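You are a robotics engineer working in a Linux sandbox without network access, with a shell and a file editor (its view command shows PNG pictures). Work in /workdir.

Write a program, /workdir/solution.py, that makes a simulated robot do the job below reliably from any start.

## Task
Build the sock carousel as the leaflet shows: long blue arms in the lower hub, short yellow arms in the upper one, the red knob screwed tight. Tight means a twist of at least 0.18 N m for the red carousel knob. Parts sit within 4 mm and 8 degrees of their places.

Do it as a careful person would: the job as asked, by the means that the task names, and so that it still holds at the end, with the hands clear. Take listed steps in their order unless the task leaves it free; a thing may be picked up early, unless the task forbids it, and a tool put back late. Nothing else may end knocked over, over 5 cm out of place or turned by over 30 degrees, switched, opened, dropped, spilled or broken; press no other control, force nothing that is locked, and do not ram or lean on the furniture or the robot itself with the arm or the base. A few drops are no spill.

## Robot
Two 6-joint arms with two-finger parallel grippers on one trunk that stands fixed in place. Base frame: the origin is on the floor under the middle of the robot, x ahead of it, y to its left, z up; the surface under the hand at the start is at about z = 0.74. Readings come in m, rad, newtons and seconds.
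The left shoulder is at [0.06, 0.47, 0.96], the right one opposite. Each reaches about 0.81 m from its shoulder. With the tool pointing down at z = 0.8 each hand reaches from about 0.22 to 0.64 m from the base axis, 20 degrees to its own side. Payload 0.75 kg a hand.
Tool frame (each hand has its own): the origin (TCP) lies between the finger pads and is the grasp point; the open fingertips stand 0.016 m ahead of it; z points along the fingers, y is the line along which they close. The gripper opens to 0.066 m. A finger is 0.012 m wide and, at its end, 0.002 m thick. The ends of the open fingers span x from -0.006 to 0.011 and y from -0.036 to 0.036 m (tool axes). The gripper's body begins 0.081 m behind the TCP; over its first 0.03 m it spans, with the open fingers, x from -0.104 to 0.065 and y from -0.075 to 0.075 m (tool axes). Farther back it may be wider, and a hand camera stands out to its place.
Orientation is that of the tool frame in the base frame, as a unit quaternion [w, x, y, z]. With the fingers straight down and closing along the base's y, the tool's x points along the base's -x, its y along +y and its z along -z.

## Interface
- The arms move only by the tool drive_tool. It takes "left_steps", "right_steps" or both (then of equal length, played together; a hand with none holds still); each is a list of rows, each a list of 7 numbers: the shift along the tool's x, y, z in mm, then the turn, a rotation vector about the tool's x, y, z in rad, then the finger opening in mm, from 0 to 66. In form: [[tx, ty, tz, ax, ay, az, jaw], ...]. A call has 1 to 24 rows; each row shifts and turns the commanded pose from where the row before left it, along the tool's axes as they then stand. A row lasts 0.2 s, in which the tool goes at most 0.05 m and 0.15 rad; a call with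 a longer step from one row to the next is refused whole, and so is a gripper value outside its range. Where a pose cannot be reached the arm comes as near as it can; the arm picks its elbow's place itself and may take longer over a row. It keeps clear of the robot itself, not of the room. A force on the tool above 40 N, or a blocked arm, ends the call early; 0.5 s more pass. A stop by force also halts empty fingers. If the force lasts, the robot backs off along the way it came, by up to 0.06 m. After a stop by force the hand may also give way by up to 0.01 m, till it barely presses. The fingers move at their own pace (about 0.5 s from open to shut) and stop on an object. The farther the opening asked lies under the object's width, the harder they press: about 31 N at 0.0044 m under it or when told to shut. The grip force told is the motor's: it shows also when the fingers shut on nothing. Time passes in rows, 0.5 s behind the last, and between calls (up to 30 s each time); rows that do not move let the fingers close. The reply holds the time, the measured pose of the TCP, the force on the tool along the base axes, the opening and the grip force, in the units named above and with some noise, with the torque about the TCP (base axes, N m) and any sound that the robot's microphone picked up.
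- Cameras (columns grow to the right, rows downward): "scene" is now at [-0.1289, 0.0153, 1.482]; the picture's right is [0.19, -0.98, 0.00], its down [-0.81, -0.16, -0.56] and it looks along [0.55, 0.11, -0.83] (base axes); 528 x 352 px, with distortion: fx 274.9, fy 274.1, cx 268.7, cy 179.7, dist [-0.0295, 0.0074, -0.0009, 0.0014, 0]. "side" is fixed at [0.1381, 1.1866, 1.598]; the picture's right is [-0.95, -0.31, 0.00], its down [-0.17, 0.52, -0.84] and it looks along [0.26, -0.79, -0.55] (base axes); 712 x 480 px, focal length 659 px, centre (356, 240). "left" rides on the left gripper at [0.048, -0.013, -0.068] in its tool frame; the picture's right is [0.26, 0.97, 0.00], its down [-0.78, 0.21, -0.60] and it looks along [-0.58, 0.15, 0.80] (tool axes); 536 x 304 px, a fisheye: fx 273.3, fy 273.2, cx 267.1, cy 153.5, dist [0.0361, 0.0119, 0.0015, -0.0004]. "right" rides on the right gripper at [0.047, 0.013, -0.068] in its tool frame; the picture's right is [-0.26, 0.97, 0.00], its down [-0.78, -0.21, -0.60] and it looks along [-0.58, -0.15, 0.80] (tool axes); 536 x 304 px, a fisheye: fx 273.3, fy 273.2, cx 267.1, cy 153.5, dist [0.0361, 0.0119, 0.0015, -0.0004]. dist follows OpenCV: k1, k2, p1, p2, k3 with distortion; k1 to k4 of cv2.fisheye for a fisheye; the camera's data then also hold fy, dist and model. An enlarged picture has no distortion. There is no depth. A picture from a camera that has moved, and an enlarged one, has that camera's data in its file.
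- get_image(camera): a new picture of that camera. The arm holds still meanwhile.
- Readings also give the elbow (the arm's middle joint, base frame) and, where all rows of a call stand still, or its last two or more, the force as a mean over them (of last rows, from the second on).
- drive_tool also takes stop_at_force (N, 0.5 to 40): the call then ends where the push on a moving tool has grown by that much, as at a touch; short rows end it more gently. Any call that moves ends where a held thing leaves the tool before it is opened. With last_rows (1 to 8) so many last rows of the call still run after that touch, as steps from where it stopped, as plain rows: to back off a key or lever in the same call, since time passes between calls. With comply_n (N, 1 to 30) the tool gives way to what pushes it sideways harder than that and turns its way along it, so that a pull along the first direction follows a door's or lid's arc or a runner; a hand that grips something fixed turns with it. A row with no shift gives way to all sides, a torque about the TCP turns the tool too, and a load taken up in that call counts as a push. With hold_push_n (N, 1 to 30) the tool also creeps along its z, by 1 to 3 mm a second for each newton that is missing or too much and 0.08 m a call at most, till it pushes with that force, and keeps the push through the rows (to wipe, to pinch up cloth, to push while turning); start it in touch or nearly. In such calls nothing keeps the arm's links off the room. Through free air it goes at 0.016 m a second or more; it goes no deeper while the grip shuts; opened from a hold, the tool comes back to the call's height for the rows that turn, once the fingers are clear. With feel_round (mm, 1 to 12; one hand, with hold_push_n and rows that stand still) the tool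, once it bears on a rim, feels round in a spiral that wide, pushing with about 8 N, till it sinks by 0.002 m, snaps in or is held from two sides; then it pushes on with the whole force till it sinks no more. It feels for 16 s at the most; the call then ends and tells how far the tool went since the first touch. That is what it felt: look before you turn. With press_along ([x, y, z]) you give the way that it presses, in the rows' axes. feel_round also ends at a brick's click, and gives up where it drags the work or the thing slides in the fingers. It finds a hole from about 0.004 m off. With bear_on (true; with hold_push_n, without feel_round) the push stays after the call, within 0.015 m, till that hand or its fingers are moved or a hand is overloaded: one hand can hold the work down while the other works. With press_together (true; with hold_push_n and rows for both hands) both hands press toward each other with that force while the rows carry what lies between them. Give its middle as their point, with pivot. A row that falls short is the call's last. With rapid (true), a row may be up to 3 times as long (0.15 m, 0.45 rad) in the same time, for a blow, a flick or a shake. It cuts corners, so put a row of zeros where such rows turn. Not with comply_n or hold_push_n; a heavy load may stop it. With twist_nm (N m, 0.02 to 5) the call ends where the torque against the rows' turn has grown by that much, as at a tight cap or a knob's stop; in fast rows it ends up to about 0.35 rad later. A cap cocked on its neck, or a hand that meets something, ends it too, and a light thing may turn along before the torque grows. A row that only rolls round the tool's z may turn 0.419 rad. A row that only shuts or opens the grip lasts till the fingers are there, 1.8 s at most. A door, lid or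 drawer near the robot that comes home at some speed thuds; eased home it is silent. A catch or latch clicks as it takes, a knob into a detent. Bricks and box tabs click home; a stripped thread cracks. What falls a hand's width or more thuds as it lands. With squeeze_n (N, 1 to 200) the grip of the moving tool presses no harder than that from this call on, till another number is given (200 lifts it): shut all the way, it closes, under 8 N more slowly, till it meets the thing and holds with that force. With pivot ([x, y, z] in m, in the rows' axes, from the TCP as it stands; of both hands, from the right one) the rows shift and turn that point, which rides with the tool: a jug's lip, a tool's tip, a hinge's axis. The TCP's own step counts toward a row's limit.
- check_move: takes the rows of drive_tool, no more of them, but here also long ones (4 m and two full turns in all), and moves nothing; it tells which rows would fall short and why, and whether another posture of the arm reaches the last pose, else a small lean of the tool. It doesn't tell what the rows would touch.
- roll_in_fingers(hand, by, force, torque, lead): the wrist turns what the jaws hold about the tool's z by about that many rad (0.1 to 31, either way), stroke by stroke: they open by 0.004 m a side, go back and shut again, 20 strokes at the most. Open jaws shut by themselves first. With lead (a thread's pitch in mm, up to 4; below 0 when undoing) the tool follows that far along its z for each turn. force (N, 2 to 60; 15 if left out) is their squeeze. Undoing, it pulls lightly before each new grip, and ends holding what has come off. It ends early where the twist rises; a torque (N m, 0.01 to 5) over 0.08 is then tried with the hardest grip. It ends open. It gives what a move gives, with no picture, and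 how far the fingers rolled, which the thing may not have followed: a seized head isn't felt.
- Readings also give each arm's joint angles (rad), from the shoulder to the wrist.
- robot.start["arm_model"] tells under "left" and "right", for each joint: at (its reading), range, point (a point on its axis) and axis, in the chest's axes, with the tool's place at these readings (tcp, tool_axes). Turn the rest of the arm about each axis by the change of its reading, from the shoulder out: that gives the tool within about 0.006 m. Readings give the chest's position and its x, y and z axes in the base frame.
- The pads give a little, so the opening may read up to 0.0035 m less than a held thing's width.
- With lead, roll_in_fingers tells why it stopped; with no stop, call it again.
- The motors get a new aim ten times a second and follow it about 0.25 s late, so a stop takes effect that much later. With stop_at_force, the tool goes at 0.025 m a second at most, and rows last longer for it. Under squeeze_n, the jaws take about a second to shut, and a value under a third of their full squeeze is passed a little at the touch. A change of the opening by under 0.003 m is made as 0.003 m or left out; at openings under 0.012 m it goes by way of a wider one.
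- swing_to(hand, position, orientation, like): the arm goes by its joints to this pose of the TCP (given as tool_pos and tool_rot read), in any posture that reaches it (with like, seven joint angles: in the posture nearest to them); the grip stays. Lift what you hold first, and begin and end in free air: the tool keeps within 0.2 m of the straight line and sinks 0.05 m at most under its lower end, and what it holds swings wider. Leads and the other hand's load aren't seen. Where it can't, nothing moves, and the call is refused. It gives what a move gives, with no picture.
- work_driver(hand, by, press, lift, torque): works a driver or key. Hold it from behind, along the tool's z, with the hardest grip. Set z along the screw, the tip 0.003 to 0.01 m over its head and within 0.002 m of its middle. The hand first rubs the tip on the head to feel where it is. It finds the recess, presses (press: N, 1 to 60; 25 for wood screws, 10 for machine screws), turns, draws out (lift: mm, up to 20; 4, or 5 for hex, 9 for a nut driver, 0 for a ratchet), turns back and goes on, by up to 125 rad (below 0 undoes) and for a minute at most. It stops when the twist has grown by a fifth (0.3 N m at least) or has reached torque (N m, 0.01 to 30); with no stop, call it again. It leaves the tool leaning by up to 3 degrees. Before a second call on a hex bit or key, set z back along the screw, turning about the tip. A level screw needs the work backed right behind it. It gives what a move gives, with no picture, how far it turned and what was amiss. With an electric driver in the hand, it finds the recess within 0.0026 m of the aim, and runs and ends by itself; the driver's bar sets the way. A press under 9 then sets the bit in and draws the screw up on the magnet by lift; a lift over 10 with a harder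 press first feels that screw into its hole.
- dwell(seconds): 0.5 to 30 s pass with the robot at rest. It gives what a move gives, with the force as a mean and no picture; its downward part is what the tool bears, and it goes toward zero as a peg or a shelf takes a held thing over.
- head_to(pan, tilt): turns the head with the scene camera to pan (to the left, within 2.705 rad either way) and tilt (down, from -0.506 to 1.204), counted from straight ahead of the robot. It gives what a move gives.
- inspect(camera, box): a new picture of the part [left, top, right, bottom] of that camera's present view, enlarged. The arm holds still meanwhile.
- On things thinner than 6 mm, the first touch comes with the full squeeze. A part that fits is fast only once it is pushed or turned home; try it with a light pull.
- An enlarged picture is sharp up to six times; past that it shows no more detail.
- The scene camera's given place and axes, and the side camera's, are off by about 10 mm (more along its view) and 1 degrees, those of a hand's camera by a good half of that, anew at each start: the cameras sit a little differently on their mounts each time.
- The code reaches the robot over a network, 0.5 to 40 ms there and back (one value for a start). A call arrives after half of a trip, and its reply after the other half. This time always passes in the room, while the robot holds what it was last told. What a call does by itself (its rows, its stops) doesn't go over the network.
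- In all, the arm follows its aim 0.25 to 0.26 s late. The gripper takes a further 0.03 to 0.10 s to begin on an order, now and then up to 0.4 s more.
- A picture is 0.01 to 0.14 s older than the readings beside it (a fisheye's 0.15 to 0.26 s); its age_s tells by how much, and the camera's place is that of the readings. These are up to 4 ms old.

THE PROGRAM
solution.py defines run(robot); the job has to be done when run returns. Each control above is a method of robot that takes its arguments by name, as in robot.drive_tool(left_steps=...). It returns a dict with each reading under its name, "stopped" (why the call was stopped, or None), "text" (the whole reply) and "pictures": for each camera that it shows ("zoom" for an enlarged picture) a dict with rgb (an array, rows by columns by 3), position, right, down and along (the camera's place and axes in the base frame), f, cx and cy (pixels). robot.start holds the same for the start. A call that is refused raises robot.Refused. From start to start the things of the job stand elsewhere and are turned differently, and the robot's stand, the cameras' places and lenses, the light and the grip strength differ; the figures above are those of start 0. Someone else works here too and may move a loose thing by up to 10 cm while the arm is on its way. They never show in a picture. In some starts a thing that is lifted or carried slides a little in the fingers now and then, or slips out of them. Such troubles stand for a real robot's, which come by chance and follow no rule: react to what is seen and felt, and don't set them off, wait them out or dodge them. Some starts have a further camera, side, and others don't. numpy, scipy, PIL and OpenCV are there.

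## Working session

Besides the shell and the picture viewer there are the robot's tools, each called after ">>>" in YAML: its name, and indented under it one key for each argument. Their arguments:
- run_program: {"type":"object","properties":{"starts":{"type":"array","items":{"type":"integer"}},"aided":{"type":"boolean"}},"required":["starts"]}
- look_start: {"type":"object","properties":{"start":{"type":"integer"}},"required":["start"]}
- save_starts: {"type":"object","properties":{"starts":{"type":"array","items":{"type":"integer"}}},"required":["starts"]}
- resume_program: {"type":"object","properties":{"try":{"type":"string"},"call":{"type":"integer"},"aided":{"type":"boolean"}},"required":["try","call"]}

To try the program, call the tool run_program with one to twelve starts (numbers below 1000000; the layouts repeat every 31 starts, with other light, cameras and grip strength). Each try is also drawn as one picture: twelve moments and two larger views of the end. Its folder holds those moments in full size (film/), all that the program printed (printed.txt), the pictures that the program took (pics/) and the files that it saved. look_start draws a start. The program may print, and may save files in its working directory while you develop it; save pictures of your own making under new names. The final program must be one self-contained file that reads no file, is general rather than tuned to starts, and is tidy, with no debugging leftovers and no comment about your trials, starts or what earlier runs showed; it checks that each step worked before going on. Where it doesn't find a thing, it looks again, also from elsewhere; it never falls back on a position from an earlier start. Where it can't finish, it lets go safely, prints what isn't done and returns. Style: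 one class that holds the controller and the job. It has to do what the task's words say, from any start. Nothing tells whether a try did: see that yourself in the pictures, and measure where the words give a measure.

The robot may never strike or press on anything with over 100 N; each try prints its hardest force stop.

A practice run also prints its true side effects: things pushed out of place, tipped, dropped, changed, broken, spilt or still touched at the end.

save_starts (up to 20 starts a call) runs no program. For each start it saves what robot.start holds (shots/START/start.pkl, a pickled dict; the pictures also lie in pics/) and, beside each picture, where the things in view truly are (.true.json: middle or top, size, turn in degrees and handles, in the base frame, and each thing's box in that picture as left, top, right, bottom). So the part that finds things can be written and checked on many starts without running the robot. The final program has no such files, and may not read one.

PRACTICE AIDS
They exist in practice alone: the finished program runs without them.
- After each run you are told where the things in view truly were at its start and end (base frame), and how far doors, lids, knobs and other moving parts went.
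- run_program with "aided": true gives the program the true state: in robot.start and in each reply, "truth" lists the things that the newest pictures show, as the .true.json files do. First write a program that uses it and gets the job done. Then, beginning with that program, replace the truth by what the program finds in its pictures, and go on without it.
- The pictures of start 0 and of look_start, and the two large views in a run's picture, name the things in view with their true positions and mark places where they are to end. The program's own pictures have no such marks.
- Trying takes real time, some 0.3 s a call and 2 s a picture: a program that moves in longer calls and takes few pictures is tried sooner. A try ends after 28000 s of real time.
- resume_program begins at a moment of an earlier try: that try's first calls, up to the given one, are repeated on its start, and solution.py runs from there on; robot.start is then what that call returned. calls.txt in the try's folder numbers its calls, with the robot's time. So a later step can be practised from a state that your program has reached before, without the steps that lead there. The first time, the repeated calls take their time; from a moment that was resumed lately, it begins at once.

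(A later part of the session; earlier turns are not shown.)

```bash
cd /workdir; cat src/30_vision.py src/32_mosaic.py src/35_search.py
```

```text
# ---------------------------------------------------------------------------- pictures

def shot_from(picture, pose):
    rgb = picture["rgb"].astype(np.float32)
    logs = np.log(cv2.GaussianBlur(rgb, (0, 0), 0.8) + 6)
    return Record(rgb=rgb, logs=logs, f=picture["f"], centre=np.array([picture["cx"], picture["cy"]]) - 0.5,
                  size=np.array(rgb.shape[1::-1]), pose=pose, layers={}, screens=[], doubt=(0.6, 0.15))


def camera_pose(picture):
    axes = np.transpose([picture["right"], picture["down"], picture["along"]])
    return frame(np.array(picture["position"]) * 1000, Rotation.from_matrix(axes).as_matrix())


def layer(shot, name, blur=0):
    """How far each pixel has a colour (0 to 1), is "tinted", "light" or "white", or its log colour (None)."""
    if (name, blur) not in shot.layers:
        if blur:
            image = cv2.GaussianBlur(layer(shot, name), (0, 0), blur)
        elif name is None:
            image = shot.logs
        elif name == "light":
            image = shot.logs.mean(2)
        elif name == "white":
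            image = shot.logs.min(2)
        elif name == "tinted":
            image = np.clip((np.ptp(shot.logs, axis=2) - 0.35) / 0.2, 0, 1)
        else:
            warmth = cv2.blur(np.clip(shot.logs[..., 0] - shot.logs[..., 2], 0, 0.7), (int(0.15 * shot.f),) * 2)
            sides = [shot.logs @ np.float32((a, b - a, -b)) + c * warmth + offset for a, b, c, offset in COLOURS[name]]
            image = np.clip(np.min(sides, 0) / 0.5, 0, 1)
        shot.layers[name, blur] = image
    return shot.layers[name, blur]


def pixels(shot, points):
    local = carry(inv(shot.pose), points)
    return local[..., :2] / np.maximum(local[..., 2:], 1) * shot.f + shot.centre


def inside(shot, spots, margin=4):
    return ((spots > margin) & (spots < shot.size - 1 - margin)).all(-1)


def sample(image, spots):
    spots = spots.astype(np.float32)
    return cv2.remap(image, spots[..., 0], spots[..., 1], cv2.INTER_LINEAR, borderMode=cv2.BORDER_REPLICATE)


def covered(eye, points, screens, colour=None):
    """Which points are hidden by screens, or stand before a screen of their own colour."""
    hidden = np.zeros(len(points), bool)
    rays = (points - eye) / norm(points - eye, axis=1)[:, None]
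    middles = np.reshape([pose[:3, :3] @ piece.middle + pose[:3, 3] - eye for pose, piece, _ in screens], (-1, 3))
    close = (middles @ rays.T) ** 2 > ((middles ** 2).sum(1) - [piece.radius ** 2 for _, piece, _ in screens])[:, None]
    for k in np.flatnonzero(close.any(1)):
        (pose, piece, tint), near = screens[k], close[k] & ~hidden
        hidden[near] = pierced(piece, (eye - pose[:3, 3]) @ pose[:3, :3], (points[near] - pose[:3, 3]) @ pose[:3, :3],
                               np.inf if colour and tint == colour else 0.998)
    return hidden


def screens_of(things):
    return [(thing.pose, piece, thing.shape.colour if k < thing.shape.shown else None)
            for thing in things for k, piece in enumerate(thing.shape.solids)]


def outline(thing, shot, others=(), pitch=6):
    """Points in a thing's frame on its visible edges, their outward normals in the picture, and their kinds."""
    model, eye = thing.shape, shot.pose[:3, 3]
    lines = [(piece.corners, "rim") for piece in model.solids[:model.shown]]
    level = carry(inv(thing.pose), eye)[2]
    lines += [(corners, kind) for corners, kind in model.marks if (level > corners[0, 2] + 5 if corners[0, 2] else level < -5)]
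    found = []
    for k, (corners, kind) in enumerate(lines):
        spots = np.clip(pixels(shot, carry(thing.pose, corners)), -5000, 5000)
        first = cv2.convexHull(spots.astype(np.float32), returnPoints=False)[:, 0]
        second = np.roll(first, -1)
        sides = spots[second] - spots[first]
        lengths = norm(sides, axis=1) + 1e-9
        along = np.arange(pitch / 2, lengths.sum(), pitch)
        side = np.searchsorted(np.cumsum(lengths), along)
        share = 1 - (np.cumsum(lengths)[side] - along) / lengths[side]
        points = corners[first[side]] + share[:, None] * (corners[second[side]] - corners[first[side]])
        normals = (sides[:, ::-1] * (1, -1) / lengths[:, None])[side]
        found.append(np.c_[points, normals, np.full(len(side), EDGE_KINDS.index(kind)), np.full(len(side), k)])
    found = np.vstack(found)
    found = found[inside(shot, pixels(shot, carry(thing.pose, found[:, :3])))]
    world = carry(thing.pose, found[:, :3])
    depth = (world - eye) @ shot.pose[:3, 2]
    beside = world + found[:, 3:5] @ shot.pose[:3, :2].T * (2.5 * depth / shot.f)[:, None]
    beside += (eye - world) * (0.7 / depth)[:, None]
    screens, rim = screens_of([thing, *others]) + shot.screens, found[:, 5] == 0
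    hidden = np.zeros(len(found), bool)
    hidden[rim] = covered(eye, beside[rim], screens, model.colour)
    hidden[~rim] = covered(eye, beside[~rim], screens)
    found = found[~hidden]
    return Record(points=found[:, :3], normals=found[:, 3:5], kinds=found[:, 5], line=found[:, 6])


def contrast(shot, colour, kinds, step, blur=0):
    """How well the step from outside to inside fits each edge point's kind, from -1 to 1."""
    def of_kind(kind):
        if kind == "dark":
            return np.clip(-step(layer(shot, "light", blur)) / 0.6, -1, 1)
        if kind == "rim" and colour:
            return step(layer(shot, colour, blur))
        return np.minimum(norm(step(layer(shot, None, blur)), axis=-1) / 0.5, 1)

    return sum((kinds == k)[:, None] * of_kind(kind) for k, kind in enumerate(EDGE_KINDS) if k in kinds)


def find_edges(thing, shot, edge, reach):
    """The picture's edges within a reach of pixels across an outline, and their weights."""
    spots = pixels(shot, carry(thing.pose, edge.points))
    shifts = np.arange(-reach - 3, reach + 3.1, 0.5)
    probes = spots[:, None] + shifts[:, None] * edge.normals[:, None]

    def step(image):
        row = sample(image, probes)
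        return (row[:, :-8] + row[:, 1:-7] + row[:, 2:-6] - row[:, 6:-2] - row[:, 7:-1] - row[:, 8:]) / 3

    fitting = np.maximum(contrast(shot, thing.shape.colour, edge.kinds, step) - 0.03, 0)
    strength = np.sqrt(fitting * norm(step(shot.rgb), axis=-1) / 150)
    shifts, each = shifts[4:-4], np.arange(len(spots))
    best = np.argmax((strength * np.exp(-0.5 * (shifts / reach) ** 2))[:, 1:-1], 1) + 1
    before, peak, after = strength[each, best - 1], strength[each, best], strength[each, best + 1]
    shift = shifts[best] + np.clip(0.25 * (before - after) / np.minimum(before - 2 * peak + after, -1e-6), -0.5, 0.5)
    return spots + shift[:, None] * edge.normals, np.clip((peak - 0.03) / 0.15, 0, 1)


def edge_terms(thing, shot, edge, hits):
    """How far the outline lies from the found edges, and how it moves with the thing and with the camera."""
    relative = inv(shot.pose) @ thing.pose
    local = carry(relative, edge.points)
    miss = ((hits - local[:, :2] / local[:, 2:] * shot.f - shot.centre) * edge.normals).sum(1)
    slope = np.c_[edge.normals, -(edge.normals * local[:, :2]).sum(1) / local[:, 2]] * shot.f / local[:, 2:]
    own = slope @ relative[:3, :3]
    return miss, np.c_[own, np.cross(edge.points, own)], -np.c_[slope, np.cross(local, slope)]


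def spread(millimetres, degrees, relative=np.eye(4)):
    """The covariance of a pose, from its doubts along the axes of a frame in which it is the relative pose."""
    lever = adjoint(relative) * np.r_[np.broadcast_to(millimetres, 3), np.radians(np.broadcast_to(degrees, 3))]
    return lever @ lever.T


def fit(things, doubts, shots, reaches=(12, 8, 5, 3, 2, 2)):
    """Moves the things, and the cameras within their doubts, till the outlines lie on the pictures' edges.

    Sets the match of each thing and picture (the share of outline that was found); gives the poses' covariance.
    """
    bodies = [*things, *shots]
    priors = [body.pose for body in bodies]
    stiffness = inv(block_diag(*doubts, *(spread(*shot.doubt) for shot in shots)))
    for reach in reaches:
        pairs = []
        for (i, thing), (j, shot) in itertools.product(enumerate(things), enumerate(shots, len(things))):
            edge = outline(thing, shot, [other for other in things if other is not thing], 5 + reach / 2)
            rough = thing.shape.rough * shot.f / norm((thing.pose - shot.pose)[:3, 3])
            if len(edge.points):
                pairs.append((i, j, edge, rough, *find_edges(thing, shot, edge, reach + int(rough))))
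        for _ in range(3):
            normal, tally = stiffness.copy(), np.zeros((len(bodies), 2))
            pull = stiffness @ np.concatenate([gap(body.pose, prior) for body, prior in zip(bodies, priors)])
            for i, j, edge, rough, hits, weights in pairs:
                miss, *slopes = edge_terms(bodies[i], bodies[j], edge, hits)
                tally[[i, j]] += (weights * (np.abs(miss) < 1.1 + rough)).sum(), len(miss)
                scale = np.hypot(0.4 * reach, rough)
                weights = weights / (1 + (miss / scale) ** 2) ** 2 / (1.25 * scale) ** 2
                slopes, index = np.hstack(slopes), np.r_[6 * i:6 * i + 6, 6 * j:6 * j + 6]
                normal[np.ix_(index, index)] += slopes.T @ (slopes * weights[:, None])
                pull[index] += slopes.T @ (weights * miss)
            for body, step in zip(bodies, np.linalg.solve(normal, pull).reshape(-1, 6)):
                body.pose = nudge(body.pose, step)
    for body, (found, total) in zip(bodies, tally):
        body.match, body.score = found / max(total, 20), 2 * found - total
    return inv(normal)[:6 * len(things), :6 * len(things)]


def slide(thing, shots, shifts, grain, others=()):
    """For each shift of a thing, how well its outline then fits the pictures, seen at a grain in mm."""
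    total, count = np.zeros(len(shifts)), np.zeros(len(shifts))
    for shot in shots:
        size = np.clip(grain * shot.f / norm(carry(thing.pose, thing.shape.middle) - shot.pose[:3, 3]), 1, 16)
        edge = outline(thing, shot, others, max(5, 2 * size))
        if not len(edge.points):
            continue
        spots = pixels(shot, carry(thing.pose, edge.points)[:, None] + shifts)
        across = edge.normals[:, None] * max(size, 1.5)

        def step(image):
            return sample(image, spots - across) - sample(image, spots + across)

        seen = inside(shot, spots, 1)
        total += (contrast(shot, thing.shape.colour, edge.kinds, step, round(size / 2)) * seen).sum(0)
        count += (0.5 + 0.5 * seen).sum(0)
    return total / np.maximum(count, 10)


def turned(thing, turn):
    """The pose of a thing after a turn about the vertical through its middle."""
    middle = carry(thing.pose, thing.shape.middle)
    return at(*middle) @ rz(turn) @ at(*-middle) @ thing.pose


def best_move(thing, shots, shifts, turns=(0,), others=()):
    """The pose, of all with one of the shifts and turns, in which a thing fits the pictures best."""
    poses = [turned(thing, turn) for turn in turns]
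    scores = np.array([slide(Record(shape=thing.shape, pose=pose), shots, shifts, 2, others) for pose in poses])
    turn, shift = np.unravel_index((scores - 0.002 * norm(shifts, axis=1)).argmax(), scores.shape)
    return at(*shifts[shift]) @ poses[turn]


def across(shot, thing, span):
    """Shifts of a thing square to the line of sight."""
    return grid(span, 1.5) @ swing_onto(UP, carry(thing.pose, thing.shape.middle) - shot.pose[:3, 3])[:3, :3].T


def register(things, options, shots, span=12, tie=0.1):
    """Gives things that set of poses, and the cameras those shifts, with which they fit the pictures best.

    The things but the first may lie off their poses, at a cost for each mm.
    """
    results = []
    for poses in options:
        trial = [Record(shape=thing.shape, pose=pose) for thing, pose in zip(things, poses)]
        total, moves = -0.02 * norm(gap(things[0].pose, poses[0])[3:]), []
        for shot in shots:
            shifts = across(shot, trial[0], span)
            first, *rest = [slide(one, [shot], shifts, 2, [other for other in trial if other is not one]) for one in trial]
            costs = tie * cdist(shifts, shifts)
            scores = first + sum((score - costs).max(1) for score in rest) - 0.003 * norm(shifts, axis=1)
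            total, moves = total + scores.max(), moves + [shifts[scores.argmax()]]
        results.append((total, poses, moves))
    _, poses, moves = max(results, key=lambda result: result[0])
    for thing, pose in zip(things, poses):
        thing.pose = pose
    for shot, move in zip(shots, moves):
        shot.pose = at(*-move) @ shot.pose


def grid(span, pitch):
    steps = np.arange(-(span // pitch), span // pitch + 1) * pitch
    return block(steps, steps, (0,))


def boxes_over(spots, size, most, aspect):
    """Boxes within a picture of a size, at most about so many pixels high, that together hold the spots."""
    low, high = np.clip(spots.min(0), 0, size), np.clip(spots.max(0), 0, size)
    counts = np.maximum(np.ceil((high - low) / (aspect, 1) / most), 1).astype(int)
    half = np.clip((((high - low) / counts + 10) / (aspect, 1)).max(), 60, size[1]) / 2 * np.array([aspect, 1])
    middles = [np.clip(low + (high - low) * (np.array(k) + 0.5) / counts, half, size - half) for k in np.ndindex(*counts)]
    return [[int(value) for value in (*(middle - half), *(middle + half))] for middle in middles]


def stitched(tiles):
    """One picture from enlarged parts of the same view."""
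    f = np.mean([tile["f"] for tile in tiles])
    corners = np.array([(np.array([(0, 0), tile["rgb"].shape[1::-1]]) - (tile["cx"], tile["cy"])) * f / tile["f"]
                        for tile in tiles])
    centre = -corners[:, 0].min(0)
    size = tuple((corners[:, 1].max(0) + centre).astype(int).tolist())
    total = np.zeros((size[1], size[0], 4), np.float32)
    for tile in tiles:
        scale, (rows, columns, _) = f / tile["f"], tile["rgb"].shape
        shift = centre - 0.5 - scale * (np.array([tile["cx"], tile["cy"]]) - 0.5)
        weight = np.outer(np.bartlett(rows), np.bartlett(columns))[..., None]
        part = cv2.warpAffine(np.float32(np.dstack([tile["rgb"] * weight, weight])), np.c_[scale * np.eye(2), shift], size)
        both = (part[..., 3] > 0.005) & (total[..., 3] > 0.005)
        if both.sum() > 200:
            part[..., :3] *= (total[both, :3] / total[both, 3:]).mean(0) / (part[both, :3] / part[both, 3:]).mean(0)
        total += part
    return {**tiles[0], "rgb": total[..., :3] / (total[..., 3:] + 1e-9), "f": f, "cx": centre[0], "cy": centre[1]}


# ---------------------------------------------------------------------------- searching

PLAN = np.dstack([*np.mgrid[250:820:2.0, -620:700:2.0], np.zeros((285, 660))])


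def silhouette(shot, screens):
    mask = np.zeros(shot.size[::-1], np.float32)
    for pose, piece, _ in screens:
        corners = carry(pose, piece.corners)
        if carry(inv(shot.pose), corners)[:, 2].min() > 10:
            hull = cv2.convexHull(np.clip(pixels(shot, corners) * 16, -1e5, 1e5).astype(np.int32))
            cv2.fillConvexPoly(mask, hull, 1, shift=4)
    return mask


def unexplained(shot, things):
    """1 where a picture shows neither the robot nor one of the things."""
    mask = (shot.rgb.max(2) > 0) * (1 - silhouette(shot, shot.screens + screens_of(things)))
    return cv2.erode(mask, np.ones((5, 5)), borderValue=0)


def merit(thing, doubt, shots, masks):
    """Fits a thing, and tells how much of the pictures it then explains."""
    model, shots = thing.shape, [Record(**vars(shot)) for shot in shots]
    fit([thing], [doubt], shots, (10, 7, 5, 3, 2))
    if model.kind in ("board", "foot"):
        return thing.score
    area, tint = 1e-9, 0
    for shot, mask in zip(shots, masks):
        covers = (mask * silhouette(shot, screens_of([thing])[:model.shown])) > 0
        grain = (norm((thing.pose - shot.pose)[:3, 3]) / shot.f) ** 2
        area += covers.sum() * grain
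        tint += np.minimum(layer(shot, model.colour or "tinted")[covers], 0.6).sum() * grain
    if model.colour:
        return (tint - 0.15 * area) * thing.match
    wrong = max(tint / area - 0.3, 0) * 3
    thing.match -= wrong
    return thing.score - 500 * wrong


def tenon_shown(arm, shots):
    """How much the pictures speak for (below 0: against) an arm's tenon being where its pose has it."""
    points, colour, total = carry(arm.pose, block((-2, 2), (0,), range(-5, -18, -3))), arm.shape.colour, 0
    for shot in shots:
        spots = pixels(shot, points)
        seen = inside(shot, spots) & (sample(shot.rgb, spots[None])[0].max(1) > 0)
        seen &= ~covered(shot.pose[:3, 3], points, shot.screens + screens_of([arm])[:1], colour)
        total += (np.minimum(sample(layer(shot, colour), spots[None])[0], 0.5) - 0.25)[seen].sum()
    return total


def same_bar(arm, turn, roll):
    """The pose of an arm whose bar lies in the same place, turned end for end or rolled."""
    bar = at(arm.shape.end / 2 - 2.6, 0, 4.7)
    return arm.pose @ bar @ rz(turn) @ rx(roll) @ inv(bar)


def right_way_round(thing, shots):
    """Of all ways in which an arm with the same bar can lie, the one that the pictures bear out best."""
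    if thing.shape.kind != "arm":
        return thing
    trials = [Record(**{**vars(thing), "pose": same_bar(thing, turn, roll)})
              for turn, roll in itertools.product((0, 180), (0, 90, 180, 270))]
    for trial in trials:
        views = [Record(**vars(shot)) for shot in shots]
        fit([trial], [spread(3, (8, 2, 2))], views, (10, 7, 5, 3, 2))
        trial.merit = tenon_shown(trial, views) + 8 * trial.match
    return max(trials, key=lambda trial: trial.merit)


def plan_view(shots, masks, name, z, pale=False):
    """The mean of the pictures' layers as they would look from straight above if all lay at one height."""
    total, count = 0, 0.5
    for shot, mask in zip(shots, masks):
        spots = pixels(shot, PLAN + z * UP)
        seen, view = sample(mask, spots), sample(layer(shot, name, 1), spots)
        seen *= 1 - sample(layer(shot, "tinted"), spots) * pale
        usual = 0 if name in COLOURS else np.median(view[seen > 0.5])
        total, count = total + seen * (view - usual), count + seen
    return np.float32(total / count)


def stencil(length, width, rounding, rim, turn):
    """A filter for a rounded rectangle against the rim round it."""
    steps = np.arange(-(np.hypot(length, width) // 4 + rim), np.hypot(length, width) // 4 + rim + 1) * 2
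    local = np.abs(carry(rz(-turn), block(steps, steps, (0,)))[:, :2]) - (length / 2, width / 2) + rounding
    outside = norm(np.maximum(local, 0), axis=1) + np.minimum(local.max(1), 0) - rounding
    body, ring_round = np.clip(0.5 - outside / 2, 0, 1), np.clip(rim / 2 + 0.5 - np.abs(outside - 1 - rim / 2), 0, 1)
    return np.float32(body / body.sum() - ring_round / ring_round.sum()).reshape(len(steps), -1)


def blobs(shots, masks, sign, region, count):
    """The poses in a region at which the pictures show a sign most clearly."""
    best, poses = np.full(PLAN.shape[:2], -np.inf), np.zeros((*PLAN.shape[:2], 2))
    filters = [sign.polarity * stencil(*sign.outline, turn) for turn in sign.turns]
    for z in sign.heights:
        view = plan_view(shots, masks, sign.layer, TABLE + z, sign.pale)
        for turn, kernel in zip(sign.turns, filters):
            response = cv2.filter2D(view, -1, kernel)
            poses[response > best] = TABLE + z, turn
            best = np.maximum(best, response)
    best[~region], found = -np.inf, []
    for _ in range(count):
        index = np.unravel_index(best.argmax(), best.shape)
        found.append(at(*PLAN[index][:2], poses[index][0]) @ rz(poses[index][1]))
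        best[(np.abs(carry(inv(found[-1]), PLAN)[..., :2]) < np.array(sign.outline[:2]) / 2 + 10).all(-1)] = -np.inf
    return found


def signs(model):
    """What gives a thing away from above, with the poses that it may then have; the usual ones come first."""
    def sign(name, outline, heights, anchor, rests=(np.eye(4),), turns=(0,), polarity=1, count=2):
        return Record(layer=name, outline=outline, heights=heights, turns=turns, polarity=polarity, count=count,
                      poses=[rest @ at(*-np.array(anchor)) for rest in rests], pale=name == "light" and polarity > 0)

    if model.kind == "board":
        return [sign("wood", (260, 250, 0, 16), [8], 8 * UP, turns=range(-15, 16, 3), count=1)]
    if model.kind == "foot":
        return [sign("light", (150, 150, 75, 20), [10], 10 * UP, polarity=-1)]
    if model.kind == "arm":
        rests = [rz(turn) @ rx(roll) for turn in (0, 180) for roll in (0, 90, -90, 180)]
        return [sign(model.colour, (model.end + 5, 10, 0, 8), [8, 20, 32, 41], (model.end / 2 - 2.6, 0, 4.7), rests,
                     range(0, 180, 4), count=3)]
    fallen = [ry(180)] + [rz(turn) @ ry(SIDE_TILTS[model.kind]) for turn in range(0, 360, 30)]
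    if model.colour:
        width = HOLDS[model.kind][0]
        rests = [rz(turn) for turn in (range(0, 72, 9) if model.kind == "hub" else (0,))]
        return [sign(model.colour, (width, width, width / 2, 10), [20], 16 * UP, rests),
                sign(model.colour, (width, width, width / 2, 10), [20], model.middle, fallen, count=1)]
    found = [sign("white", (10, 10, 5, 5), model.height + np.array([0, 8]), model.height * UP, polarity=-1, count=3)]
    for name, polarity in ("light", 1), ("tinted", -1):
        if model.kind == "post":
            found.append(sign(name, (75, 22, 0, 10), [12, 20], model.middle, [ry(-90)], range(-90, 90, 10), polarity, 3))
        else:
            found.append(sign(name, (46, 46, 23, 10), [24], model.middle, fallen, polarity=polarity))
    return found
```

```bash
cd /workdir; cat src/40_motion.py src/50_looking.py src/55_calibrating.py
```

```text
class CarouselBuilder:
    """Finds the parts, calibrates both arms on them, and builds the carousel."""

    def __init__(self, robot):
        self.robot = robot
        self.hands = self.left, self.right = [self.new_hand(name) for name in ("left", "right")]
        self.things, self.boards, self.sightings, self.lost = [], [], [], []
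        self.front, self.eye, self.foot = np.array([300.0, 0, TABLE]), None, None
        self.random, self.daring = np.random.default_rng(0), 0
        self.note(robot.start)

    def new_hand(self, name):
        start = self.robot.start
        hand = hand_from(start["arm_model"][name], np.array(start["chest position"]))
        hand.name, hand.side = name, np.sign(hand.shoulder[1])
        hand.mount = hand.nominal = inv(tool_reading(start, name)) @ camera_pose(start["pictures"][name])
        hand.offset, hand.band, hand.slack = np.zeros(6), np.zeros((2, 6)), np.zeros(6)
        hand.aim, hand.jaw, hand.held, hand.grip, hand.grasp, hand.span = None, 66.0, None, None, None, 0
        return hand

    # ------------------------------------------------------------------------ moving

    def note(self, reply):
        """Takes over the readings of a reply."""
        self.reply, self.rested = reply, False
        for hand in self.hands:
            joints = hand.zero + hand.sign * np.degrees(reply[hand.name + "_joint angles"])[hand.moving]
            hand.read = joints + joint_step(hand, joints, gap(forward(hand, joints), tool_reading(reply, hand.name)), 2)
            hand.width = reply[hand.name + "_width"] * 1000
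            self.update(hand)

    def check(self, reply):
        """Takes over the reply to a move, and raises if the move was cut short or a part slipped out."""
        self.note(reply)
        for hand in self.hands:
            if hand.held and hand.width < hand.span - 4:
                thing, hand.held = hand.held, None
                self.miss(thing, "slipped out of the fingers")
        if reply["stopped"] or " short" in reply["text"]:
            raise RuntimeError(reply["stopped"] or "a move fell short")

    def miss(self, thing, why):
        self.things.remove(thing)
        self.lost.append(thing)
        raise RuntimeError("the %s %s" % (thing.name, why))

    def update(self, hand):
        hand.q = hand.read + hand.offset
        hand.pose = forward(hand, hand.q)
        if hand.held:
            hand.held.pose = hand.pose @ hand.grip

    def rest(self):
        if not self.rested:
            self.check(self.robot.dwell(seconds=0.5))
            self.rested = True

    def lead(self, hand, q, way):
        """The command that brings the joints to q against sag and friction when they move the given ways."""
        low, high = friction_band(hand, q) + hand.band
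        return q - hand.offset + (low + high) / 2 + way * (high - low) / 2

    def learn(self, hand, moved):
        """Learns the friction from where the joints that moved freely came to rest."""
        for joint in np.flatnonzero(np.abs(moved) > 0.05):
            way = np.sign(moved[joint])
            miss = np.clip((hand.aim - self.lead(hand, hand.q, way))[joint], -0.4, 0.4)
            hand.band[:, joint] += miss * np.array([0.3, 0.15])[::-int(way)]

    def swing(self, hand, q):
        """One move along a straight line in joint space."""
        way = np.clip((q - hand.q) / 0.3, -1, 1)
        aim = np.clip(self.lead(hand, q, way), hand.low, hand.high)
        pose, like = forward(hand, aim), np.zeros(7)
        like[hand.moving] = np.radians((aim - hand.zero) * hand.sign)
        self.check(self.robot.swing_to(
            hand=hand.name, position=(pose[:3, 3] / 1000).tolist(), like=like.tolist(),
            orientation=np.roll(Rotation.from_matrix(pose[:3, :3]).as_quat(), 1).tolist()))
        hand.aim, hand.slack = aim, way * self.play(hand)

    def drive(self, hand, aims):
        """Plays commanded joint angles as rows."""
        rows, pose = [], forward(hand, hand.aim)
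        for aim in aims:
            first, goal = pose, forward(hand, aim)
            step = gap(first, goal)
            count = int(max(norm(step[:3]) / 45, norm(step[3:]) / 0.14)) + 1
            for k in range(1, count + 1):
                following = between(first, goal, k / count)
                rows.append([*gap(pose, following).tolist(), float(hand.jaw)])
                pose = following
        for k in range(0, len(rows), 24):
            self.check(self.robot.drive_tool(**{hand.name + "_steps": rows[k:k + 24]}))
        hand.aim = aims[-1]

    def follow(self, hand, path, free=True):
        """Moves through joint angles, a row for each."""
        before = hand.q
        ways = np.clip(np.diff([before, *path], axis=0) * len(path) / 0.2, -1, 1)
        self.drive(hand, [self.lead(hand, q, way) for q, way in zip([before, *path], [ways[0], *ways])])
        hand.slack = ways[-1] * self.play(hand)
        if free:
            self.learn(hand, (hand.q - before) * (ways[-1] == np.sign(hand.q - before)))

    def play(self, hand):
        """Half the width of the band in which each joint sticks."""
        low, high = friction_band(hand, hand.q) + hand.band
        return np.maximum(high - low, 0.1) / 2

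    def shift(self, hand, vector, pitch=4.0):
        """Shifts the command without turning it, which the arm follows more finely than a turn."""
        command, before = forward(hand, hand.aim), hand.q
        options = postures(hand, at(*vector) @ command)
        if not options:
            raise RuntimeError("a shift is out of reach")
        count = min(int(norm(vector) / pitch) + 1, 24)
        row = [*(command[:3, :3].T @ vector / count).tolist(), 0, 0, 0, float(hand.jaw)]
        self.check(self.robot.drive_tool(**{hand.name + "_steps": [row] * count}))
        aim = min(options, key=lambda option: np.abs(option - hand.aim).max())
        moved, play = hand.q - before, self.play(hand)
        hand.slack = np.clip(hand.slack + aim - hand.aim - moved, -play, play)
        along = (np.abs(moved) > 0.08) & (moved * (aim - hand.aim) > 0)
        hand.slack[along], hand.aim = (np.sign(moved) * play)[along], aim

    def creep(self, hand, point, target, pitch=4.0):
        """Shifts the command so that a point of the tool's frame gets to a target, taking up the joints' play."""
        motion, play = jacobian(hand, hand.q), self.play(hand)
        effect = hand.pose[:3, :3] @ (adjoint(at(*point)) @ motion)[:3]
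        rates = np.transpose([joint_step(hand, hand.q, np.r_[axis, 0, 0, 0]) for axis in hand.pose[:3, :3]])
        vector = error = target - carry(hand.pose, point)
        for _ in range(80):
            taken = hand.slack + rates @ vector
            vector = vector + 0.4 * (error - effect @ (taken - np.clip(taken, -play, play)))
        self.shift(hand, vector, pitch)
        return target - carry(hand.pose, point)

    def line(self, hand, q, goal, pitch):
        """Joint angles along the straight line from a posture to a tool pose, or None."""
        first, path = forward(hand, q), []
        step = gap(first, goal)
        count = int(max(norm(step[:3]), norm(step[3:]) * 150) / pitch) + 1
        for k in range(1, count + 1):
            options = postures(hand, between(first, goal, k / count))
            q, last = min(options, key=lambda option: np.abs(option - q).max(), default=q + 360), q
            if np.abs(q - last).max() > 4 + pitch or (q < hand.low + 1).any() or (q > hand.high - 1).any():
                return None
            path.append(q)
        return path

    def glide(self, hand, goal, pitch=12, free=True):
        """Moves the tool straight to a pose, a pitch in mm for each row."""
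        path = self.line(hand, hand.q, goal, pitch)
        if path is None:
            raise RuntimeError("a straight move is out of reach")
        self.follow(hand, path, free)

    def set_jaw(self, hand, opening, squeeze=200):
        hand.jaw = opening
        self.note(self.robot.drive_tool(**{hand.name + "_steps": [[0, 0, 0, 0, 0, 0, float(opening)]] * 2},
                                        squeeze_n=squeeze))

    # ------------------------------------------------------------------------ keeping clear

    def obstacles(self, hand, but=(), other=None):
        """Points on all that a hand could meet, with the other hand in a posture or where it is."""
        clouds = [carry(thing.pose, thing.shape.points) for thing in self.things + self.boards
                  if thing is not hand.held and thing not in but]
        return np.vstack([*clouds, LEAFLET_ROOM + self.front, self.arm_points(self.other(hand), other)])

    def arm_points(self, hand, q=None):
        _, elbow, _, tool = links(hand, hand.q if q is None else q)
        return np.vstack([carry(tool, hand_points(opening(hand))), carry(elbow, FOREARM_POINTS)])

    def other(self, hand):
        return self.right if hand is self.left else self.left

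    def floor(self, points):
        """The height of the table, a board or the robot's stand under points."""
        level = np.where(points[:, 0] < STAND_FRONT, STAND_TOP, TABLE)
        for board in self.boards:
            over = (np.abs(carry(inv(board.pose), points)[:, :2]) < board.shape.half).all(1)
            level[over] = TABLE + BOARD_TOP
        return level

    def clearance(self, hand, q, cloud, jaw, load=None, limit=60.0):
        """The least room that the arm, its hand and what it carries have in a posture."""
        _, elbow, wrist, tool = links(hand, q)
        bodies = hand_bodies(jaw, load)
        room = room_round(bodies, carry(inv(tool), cloud), limit)
        corners = np.vstack([carry(tool @ pose, piece.corners) - pad * UP for pose, piece, pad in bodies]
                            + [wrist[:3, 3] - WRIST_RADIUS * UP])
        along = carry(inv(elbow), cloud)
        along[:, 2] -= np.clip(along[:, 2], 0, hand.fore)
        return min(room, (corners[:, 2] - self.floor(corners)).min(), norm(along, axis=1).min() - WRIST_RADIUS)

    def room(self, hand, q, cloud):
        """The clearance of a hand as it is, with what it holds."""
        return self.clearance(hand, q, cloud, opening(hand), hand.held and Record(shape=hand.held.shape, grip=hand.grip))

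    def passable(self, hand, a, b, cloud, margin):
        """Whether the line in joint space keeps a margin, which may be less near its ends."""
        poses = [forward(hand, a + (b - a) * share) for share in np.linspace(0, 1, 5)]
        length = sum(norm(gap(p, q) * (1, 1, 1, 130, 130, 130)) for p, q in zip(poses, poses[1:])) + 1
        first, last, done = self.room(hand, a, cloud), self.room(hand, b, cloud), 8
        while done < length:
            spare = self.room(hand, a + (b - a) * done / length, cloud) - min(
                margin, first - 3 + 0.15 * done, last - 3 + 0.15 * (length - done))
            if spare < 0:
                return False
            done += 10 + spare
        return last > 0

    def shifted(self, hand, q, shifts):
        """The postures next to one in which the tool is shifted, as far as there are any."""
        found = []
        for shift in shifts:
            options = postures(hand, at(*shift) @ forward(hand, q))
            options = [option for option in options if (option > hand.low + 3).all() and (option < hand.high - 3).all()]
            found += sorted(options, key=lambda option: np.abs(option - q).max())[:1]
        return found

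    def ways_out(self, hand, q, cloud):
        """Postures above and behind one, and beside it where there is most room."""
        pose = forward(hand, q)
        home = unit((hand.shoulder - pose[:3, 3]) * (1, 1, 0))
        shifts = [rise * UP + back * home for rise, back in ((60, 0), (130, 30), (60, 90), (220, 90))]
        found = self.shifted(hand, q, [*shifts, 10 * UP - 70 * pose[:3, 2]])
        if self.room(hand, q, cloud) < 25:
            aside = max(self.shifted(hand, q, ring(40, 15, 12)), default=q, key=lambda via: self.room(hand, (q + via) / 2, cloud))
            found += [aside, *self.shifted(hand, aside, shifts[1:])]
        return found

    def route(self, hand, goal, margin=25):
        """Postures through which the hand gets to a goal in free air, or None."""
        cloud = self.obstacles(hand)
        if self.passable(hand, hand.q, goal, cloud, margin):
            return [goal]
        park = self.park_posture(hand)
        vias = [via for q in (hand.q, goal, (hand.q + goal) / 2) for via in self.ways_out(hand, q, cloud)]
        vias += [park, np.r_[park[:5], hand.q[5]], np.r_[park[:5], goal[5]]]
        nodes = [hand.q, goal, *(via for via in vias if self.room(hand, via, cloud) > margin)]
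        pace = np.array([1, 1, 1, 0.5, 0.5, 0.3])
        costs = np.array([[np.abs((a - b) * pace).max() + 15 for b in nodes] for a in nodes])
        costs[0, 1], checked = np.inf, set()
        while True:
            lengths, previous = dijkstra(costs, indices=0, return_predecessors=True)
            if np.isinf(lengths[1]):
                return None
            way = [1]
            while way[0]:
                way.insert(0, previous[way[0]])
            for i, j in zip(way, way[1:]):
                if (i, j) not in checked and not self.passable(hand, nodes[i], nodes[j], cloud, margin):
                    costs[i, j] = np.inf
                    break
                checked.add((i, j))
            else:
                return [nodes[i] for i in way[1:]]

    def travel(self, hand, goal, polite=True):
        """Goes to a posture through free air; the other hand makes way if it has to and is empty."""
        other = self.other(hand)
        polite = polite and not other.held and np.abs(other.q - self.park_posture(other)).max() > 5
        crowded = polite and self.room(hand, goal, self.arm_points(other)) < 24
        way = None if crowded else self.route(hand, goal)
        if way is None and polite:
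            self.park(other)
        way = way or self.route(hand, goal) or self.route(hand, goal, 10)
        if way is None:
            raise RuntimeError("no free way for the %s hand" % hand.name)
        for goal in way:
            self.leg(hand, goal)

    def leg(self, hand, goal):
        """Follows a line in joint space, in halves where the robot would not take it in one swing."""
        places = np.array([forward(hand, q)[:3, 3] for q in np.linspace(hand.q, goal, 9)])
        bulge = norm(places - np.linspace(places[0], places[-1], 9), axis=1).max()
        if bulge < 130 and places[:, 2].min() > min(places[0, 2], places[-1, 2]) - 30:
            try:
                return self.swing(hand, goal)
            except self.robot.Refused:
                if np.abs(goal - hand.q).max() < 15:
                    raise
        self.leg(hand, (hand.q + goal) / 2)
        self.leg(hand, goal)

    def park_posture(self, hand):
        return inverse(hand, at(300, hand.shoulder[1] + 60 * hand.side, 1030) @ rz(15 * hand.side) @ ry(170))

    def park(self, hand):
        if np.abs(hand.q - self.park_posture(hand)).max() > 3:
            self.travel(hand, self.park_posture(hand), False)

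    # ------------------------------------------------------------------------ looking

    def screens(self, *hands):
        """The robot's hands and forearms, which hide things from the cameras."""
        found = []
        for hand in hands or self.hands:
            found += [(pose, piece, None) for pose, piece in zip(finger_poses(hand.pose, hand.width), FINGERS)]
            found += [(hand.pose, piece, None) for piece in HAND_BODY[:3]]
            found.append((links(hand, hand.q)[1], FOREARM, None))
        return found

    def enlarged(self, camera, spots, most):
        lens = self.robot.start["pictures"][camera]
        boxes = boxes_over(spots * lens["f"] + (lens["cx"], lens["cy"]), np.array(lens["rgb"].shape[1::-1]), most,
                           1.5 if camera == "scene" else 1)
        self.rest()
        return stitched([self.robot.inspect(camera=camera, box=box)["pictures"]["zoom"] for box in boxes])

    def snap(self, hand, points, margin=12, most=300):
        """An enlarged picture from a hand's camera that holds the points."""
        self.rest()
        pose = hand.pose @ hand.mount
        local = (carry(inv(pose), points)[:, None] + ring(margin, 0, 8)).reshape(-1, 3)
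        aside = norm(local[:, :2], axis=1, keepdims=True)
        spots = local[:, :2] / aside * np.minimum(np.arctan2(aside, local[:, 2:]), 0.9)
        shot = shot_from(self.enlarged(hand.name, spots, most), pose)
        shot.hand, shot.read, shot.screens, shot.points = hand, hand.read, self.screens(), points
        return shot

    def overview(self, points, margin=15):
        """An enlarged picture from the scene camera that holds the points."""
        local = (carry(inv(self.eye), points)[:, None] + ring(margin, 0, 8)).reshape(-1, 3)
        shot = shot_from(self.enlarged("scene", local[:, :2] / local[:, 2:], 85), self.eye)
        shot.screens, shot.doubt = self.screens(), (1.0, 0.05)
        return shot

    def viewpoint(self, hand, points, span, bearing, rise, roll=None, extra=np.zeros((0, 3)), screens=(), unlike=()):
        """A free posture from which the hand's camera sees points from about a bearing and an elevation."""
        cloud, target = np.vstack([self.obstacles(hand), extra]), (points.min(0) + points.max(0)) / 2
        sight, options = unit(hand.mount[:3, :3] @ (0, -0.17, 1)), []
        held = swing_onto(sight, UP) @ at(*-hand.mount[:3, 3])
        for turn, tilt, far in itertools.product(range(-80, 81, 20), (0, -12, 12, -25), (1, 1.3)):
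            view = at(*target) @ rz(bearing + turn) @ ry(-90 - min(rise + tilt, 90)) @ at(z=-span * far)
            cost = abs(turn) * np.cos(np.radians(rise)) + abs(tilt) + 40 * (far - 1)
            cost += sum(4 * max(55 - angle(view[:3, 2], target - shot.pose[:3, 3]), 0) for shot in unlike)
            for spin in range(-180, 180, 24):
                q = inverse(hand, view @ rz(spin) @ held, 8)
                if q is not None:
                    effort = np.abs(q - hand.q).max() / 6 if roll is None else abs(q[5] - roll)
                    options.append((cost + effort + abs(q[3]) / 6, q))
        best, least = None, np.inf
        for cost, q in sorted(options, key=lambda option: option[0]):
            if cost > least:
                break
            cost += 150 * self.hidden(hand, q, points, screens)
            if cost < least and self.room(hand, q, cloud) > 25:
                best, least = q, cost
        return best

    def hidden(self, hand, q, points, screens=()):
        """The share of points that a hand's camera would not see from a posture."""
        tool = forward(hand, q)
        camera = tool @ hand.mount
        fingers = [(pose, piece, None) for pose, piece in zip(finger_poses(tool, hand.jaw - 4), FINGERS)]
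        local = carry(inv(camera), points)
        return (covered(camera[:3, 3], points, [*fingers, *screens]) | (np.abs(local[:, 1]) > 0.55 * local[:, 2])).mean()

    def look(self, hand, points, span, bearing, rise, margin=12, most=300, **options):
        """Takes a hand's camera to see points; gives its picture, or None where it cannot get to."""
        q = self.viewpoint(hand, points, span, bearing, rise, **options)
        if q is None:
            return None
        self.travel(hand, q)
        return self.snap(hand, points, margin, most)

    def locate(self, thing, shot, span, turns=(0,), doubt=(8, 6)):
        """Searches a thing within a span of where it is expected, and fits it to a picture."""
        thing.pose = best_move(thing, [shot], grid(span, 2.5), turns)
        fit([thing], [spread(*doubt, placed(thing.pose, 0))], [Record(**vars(shot))], (20, 14, 10, 6, 4, 3, 2))
        return thing.match

    # ------------------------------------------------------------------------ calibrating

    def camera(self, hand, read):
        return forward(hand, read + hand.offset) @ hand.mount

    def record(self, thing, shot):
        """Keeps where one picture shows a thing, as seen from the camera."""
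        seen = Record(shape=thing.shape, pose=thing.pose)
        still = Record(**{**vars(shot), "doubt": (0.01, 0.001)})
        covariance = fit([seen], [spread(10, 10)], [still], (3, 2))
        if seen.match > 0.6:
            covariance += spread(0.2, 0.1, inv(shot.pose) @ seen.pose)
            self.sightings.append(Record(hand=shot.hand, read=shot.read, relative=inv(still.pose) @ seen.pose,
                                         weight=inv(np.linalg.cholesky(covariance)), place=thing.place))

    def calibrate(self):
        """Finds the joint offsets and camera mounts with which all sightings of each thing agree."""
        places = list({id(sighting.place): sighting.place for sighting in self.sightings}.values())
        first = {id(body): 12 * k for k, body in enumerate(self.hands)}
        first.update({id(place): 24 + 6 * k for k, place in enumerate(places)})
        doubts = [np.diag([0.6, 0.6, 0.6, 2, 2, 2]) ** 2, spread(7, 0.6)] * 2 + [spread(100, 30)] * len(places)
        stiffness = 1 / np.diag(block_diag(*doubts))
        for tolerance in 1e5, 1e3, 100, 30, 30:
            normal, pull = np.diag(stiffness), np.zeros(len(stiffness))
            pull[:24] = stiffness[:24] * np.concatenate([np.r_[-hand.offset, gap(hand.mount, hand.nominal)]
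                                                         for hand in self.hands])
            for place in places:
                if place.flat:
                    index = first[id(place)] + np.array([2, 3, 4])
                    weights = np.array([2, 0.002, 0.002]) ** -2.0
                    normal[index, index] += weights
                    pull[index] += weights * (TABLE - place.pose[2, 3], -place.pose[2, 1], place.pose[2, 0])
            for sighting in self.sightings:
                hand, relative = sighting.hand, sighting.relative
                miss = sighting.weight @ gap(self.camera(hand, sighting.read) @ relative, sighting.place.pose)
                slopes = sighting.weight @ np.c_[adjoint(hand.mount @ relative) @ jacobian(hand, sighting.read + hand.offset),
                                                 adjoint(relative), -np.eye(6)]
                index = np.r_[first[id(hand)] + np.arange(12), first[id(sighting.place)] + np.arange(6)]
                sighting.miss, trust = norm(miss), 1 / (1 + miss @ miss / tolerance)
                normal[np.ix_(index, index)] += trust * slopes.T @ slopes
                pull[index] += trust * slopes.T @ miss
            steps = np.linalg.solve(normal, pull).reshape(-1, 6)
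            for hand, offset, mount in zip(self.hands, steps[0:4:2], steps[1:4:2]):
                hand.offset, hand.mount = hand.offset + offset, nudge(hand.mount, mount)
                self.update(hand)
            for place, step in zip(places, steps[4:]):
                place.pose = nudge(place.pose, step)

    def calibrate_on(self, hand, hub):
        """Looks at a hub from all round, and calibrates the hand after each look."""
        home = heading(hand.shoulder - hub.pose[:3, 3])
        hub.place, turns, misses = Record(pose=hub.pose, flat=False), range(0, 72, 9), 0
        for turn, rise, roll in (0, 70, 0), (0, 80, -110), (50, 45, 0), (0, 35, 0), (-50, 45, 0), (0, 80, 110):
            shot = self.look(hand, carry(hub.pose, hub.shape.key), 130, home + turn, rise, 15 + 3 * len(turns), roll=roll)
            seen = Record(shape=hub.shape, pose=hub.pose, place=hub.place)
            if shot and self.locate(seen, shot, 40, turns) > 0.7:
                if len(turns) > 1:
                    hub.place.pose, turns = seen.pose, (0,)
                self.record(seen, shot)
                self.calibrate()
                hub.pose = hub.place.pose
            elif shot:
                misses += 1
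                if misses > 1:
                    raise RuntimeError("the %s is no longer in its place" % hub.name)
```

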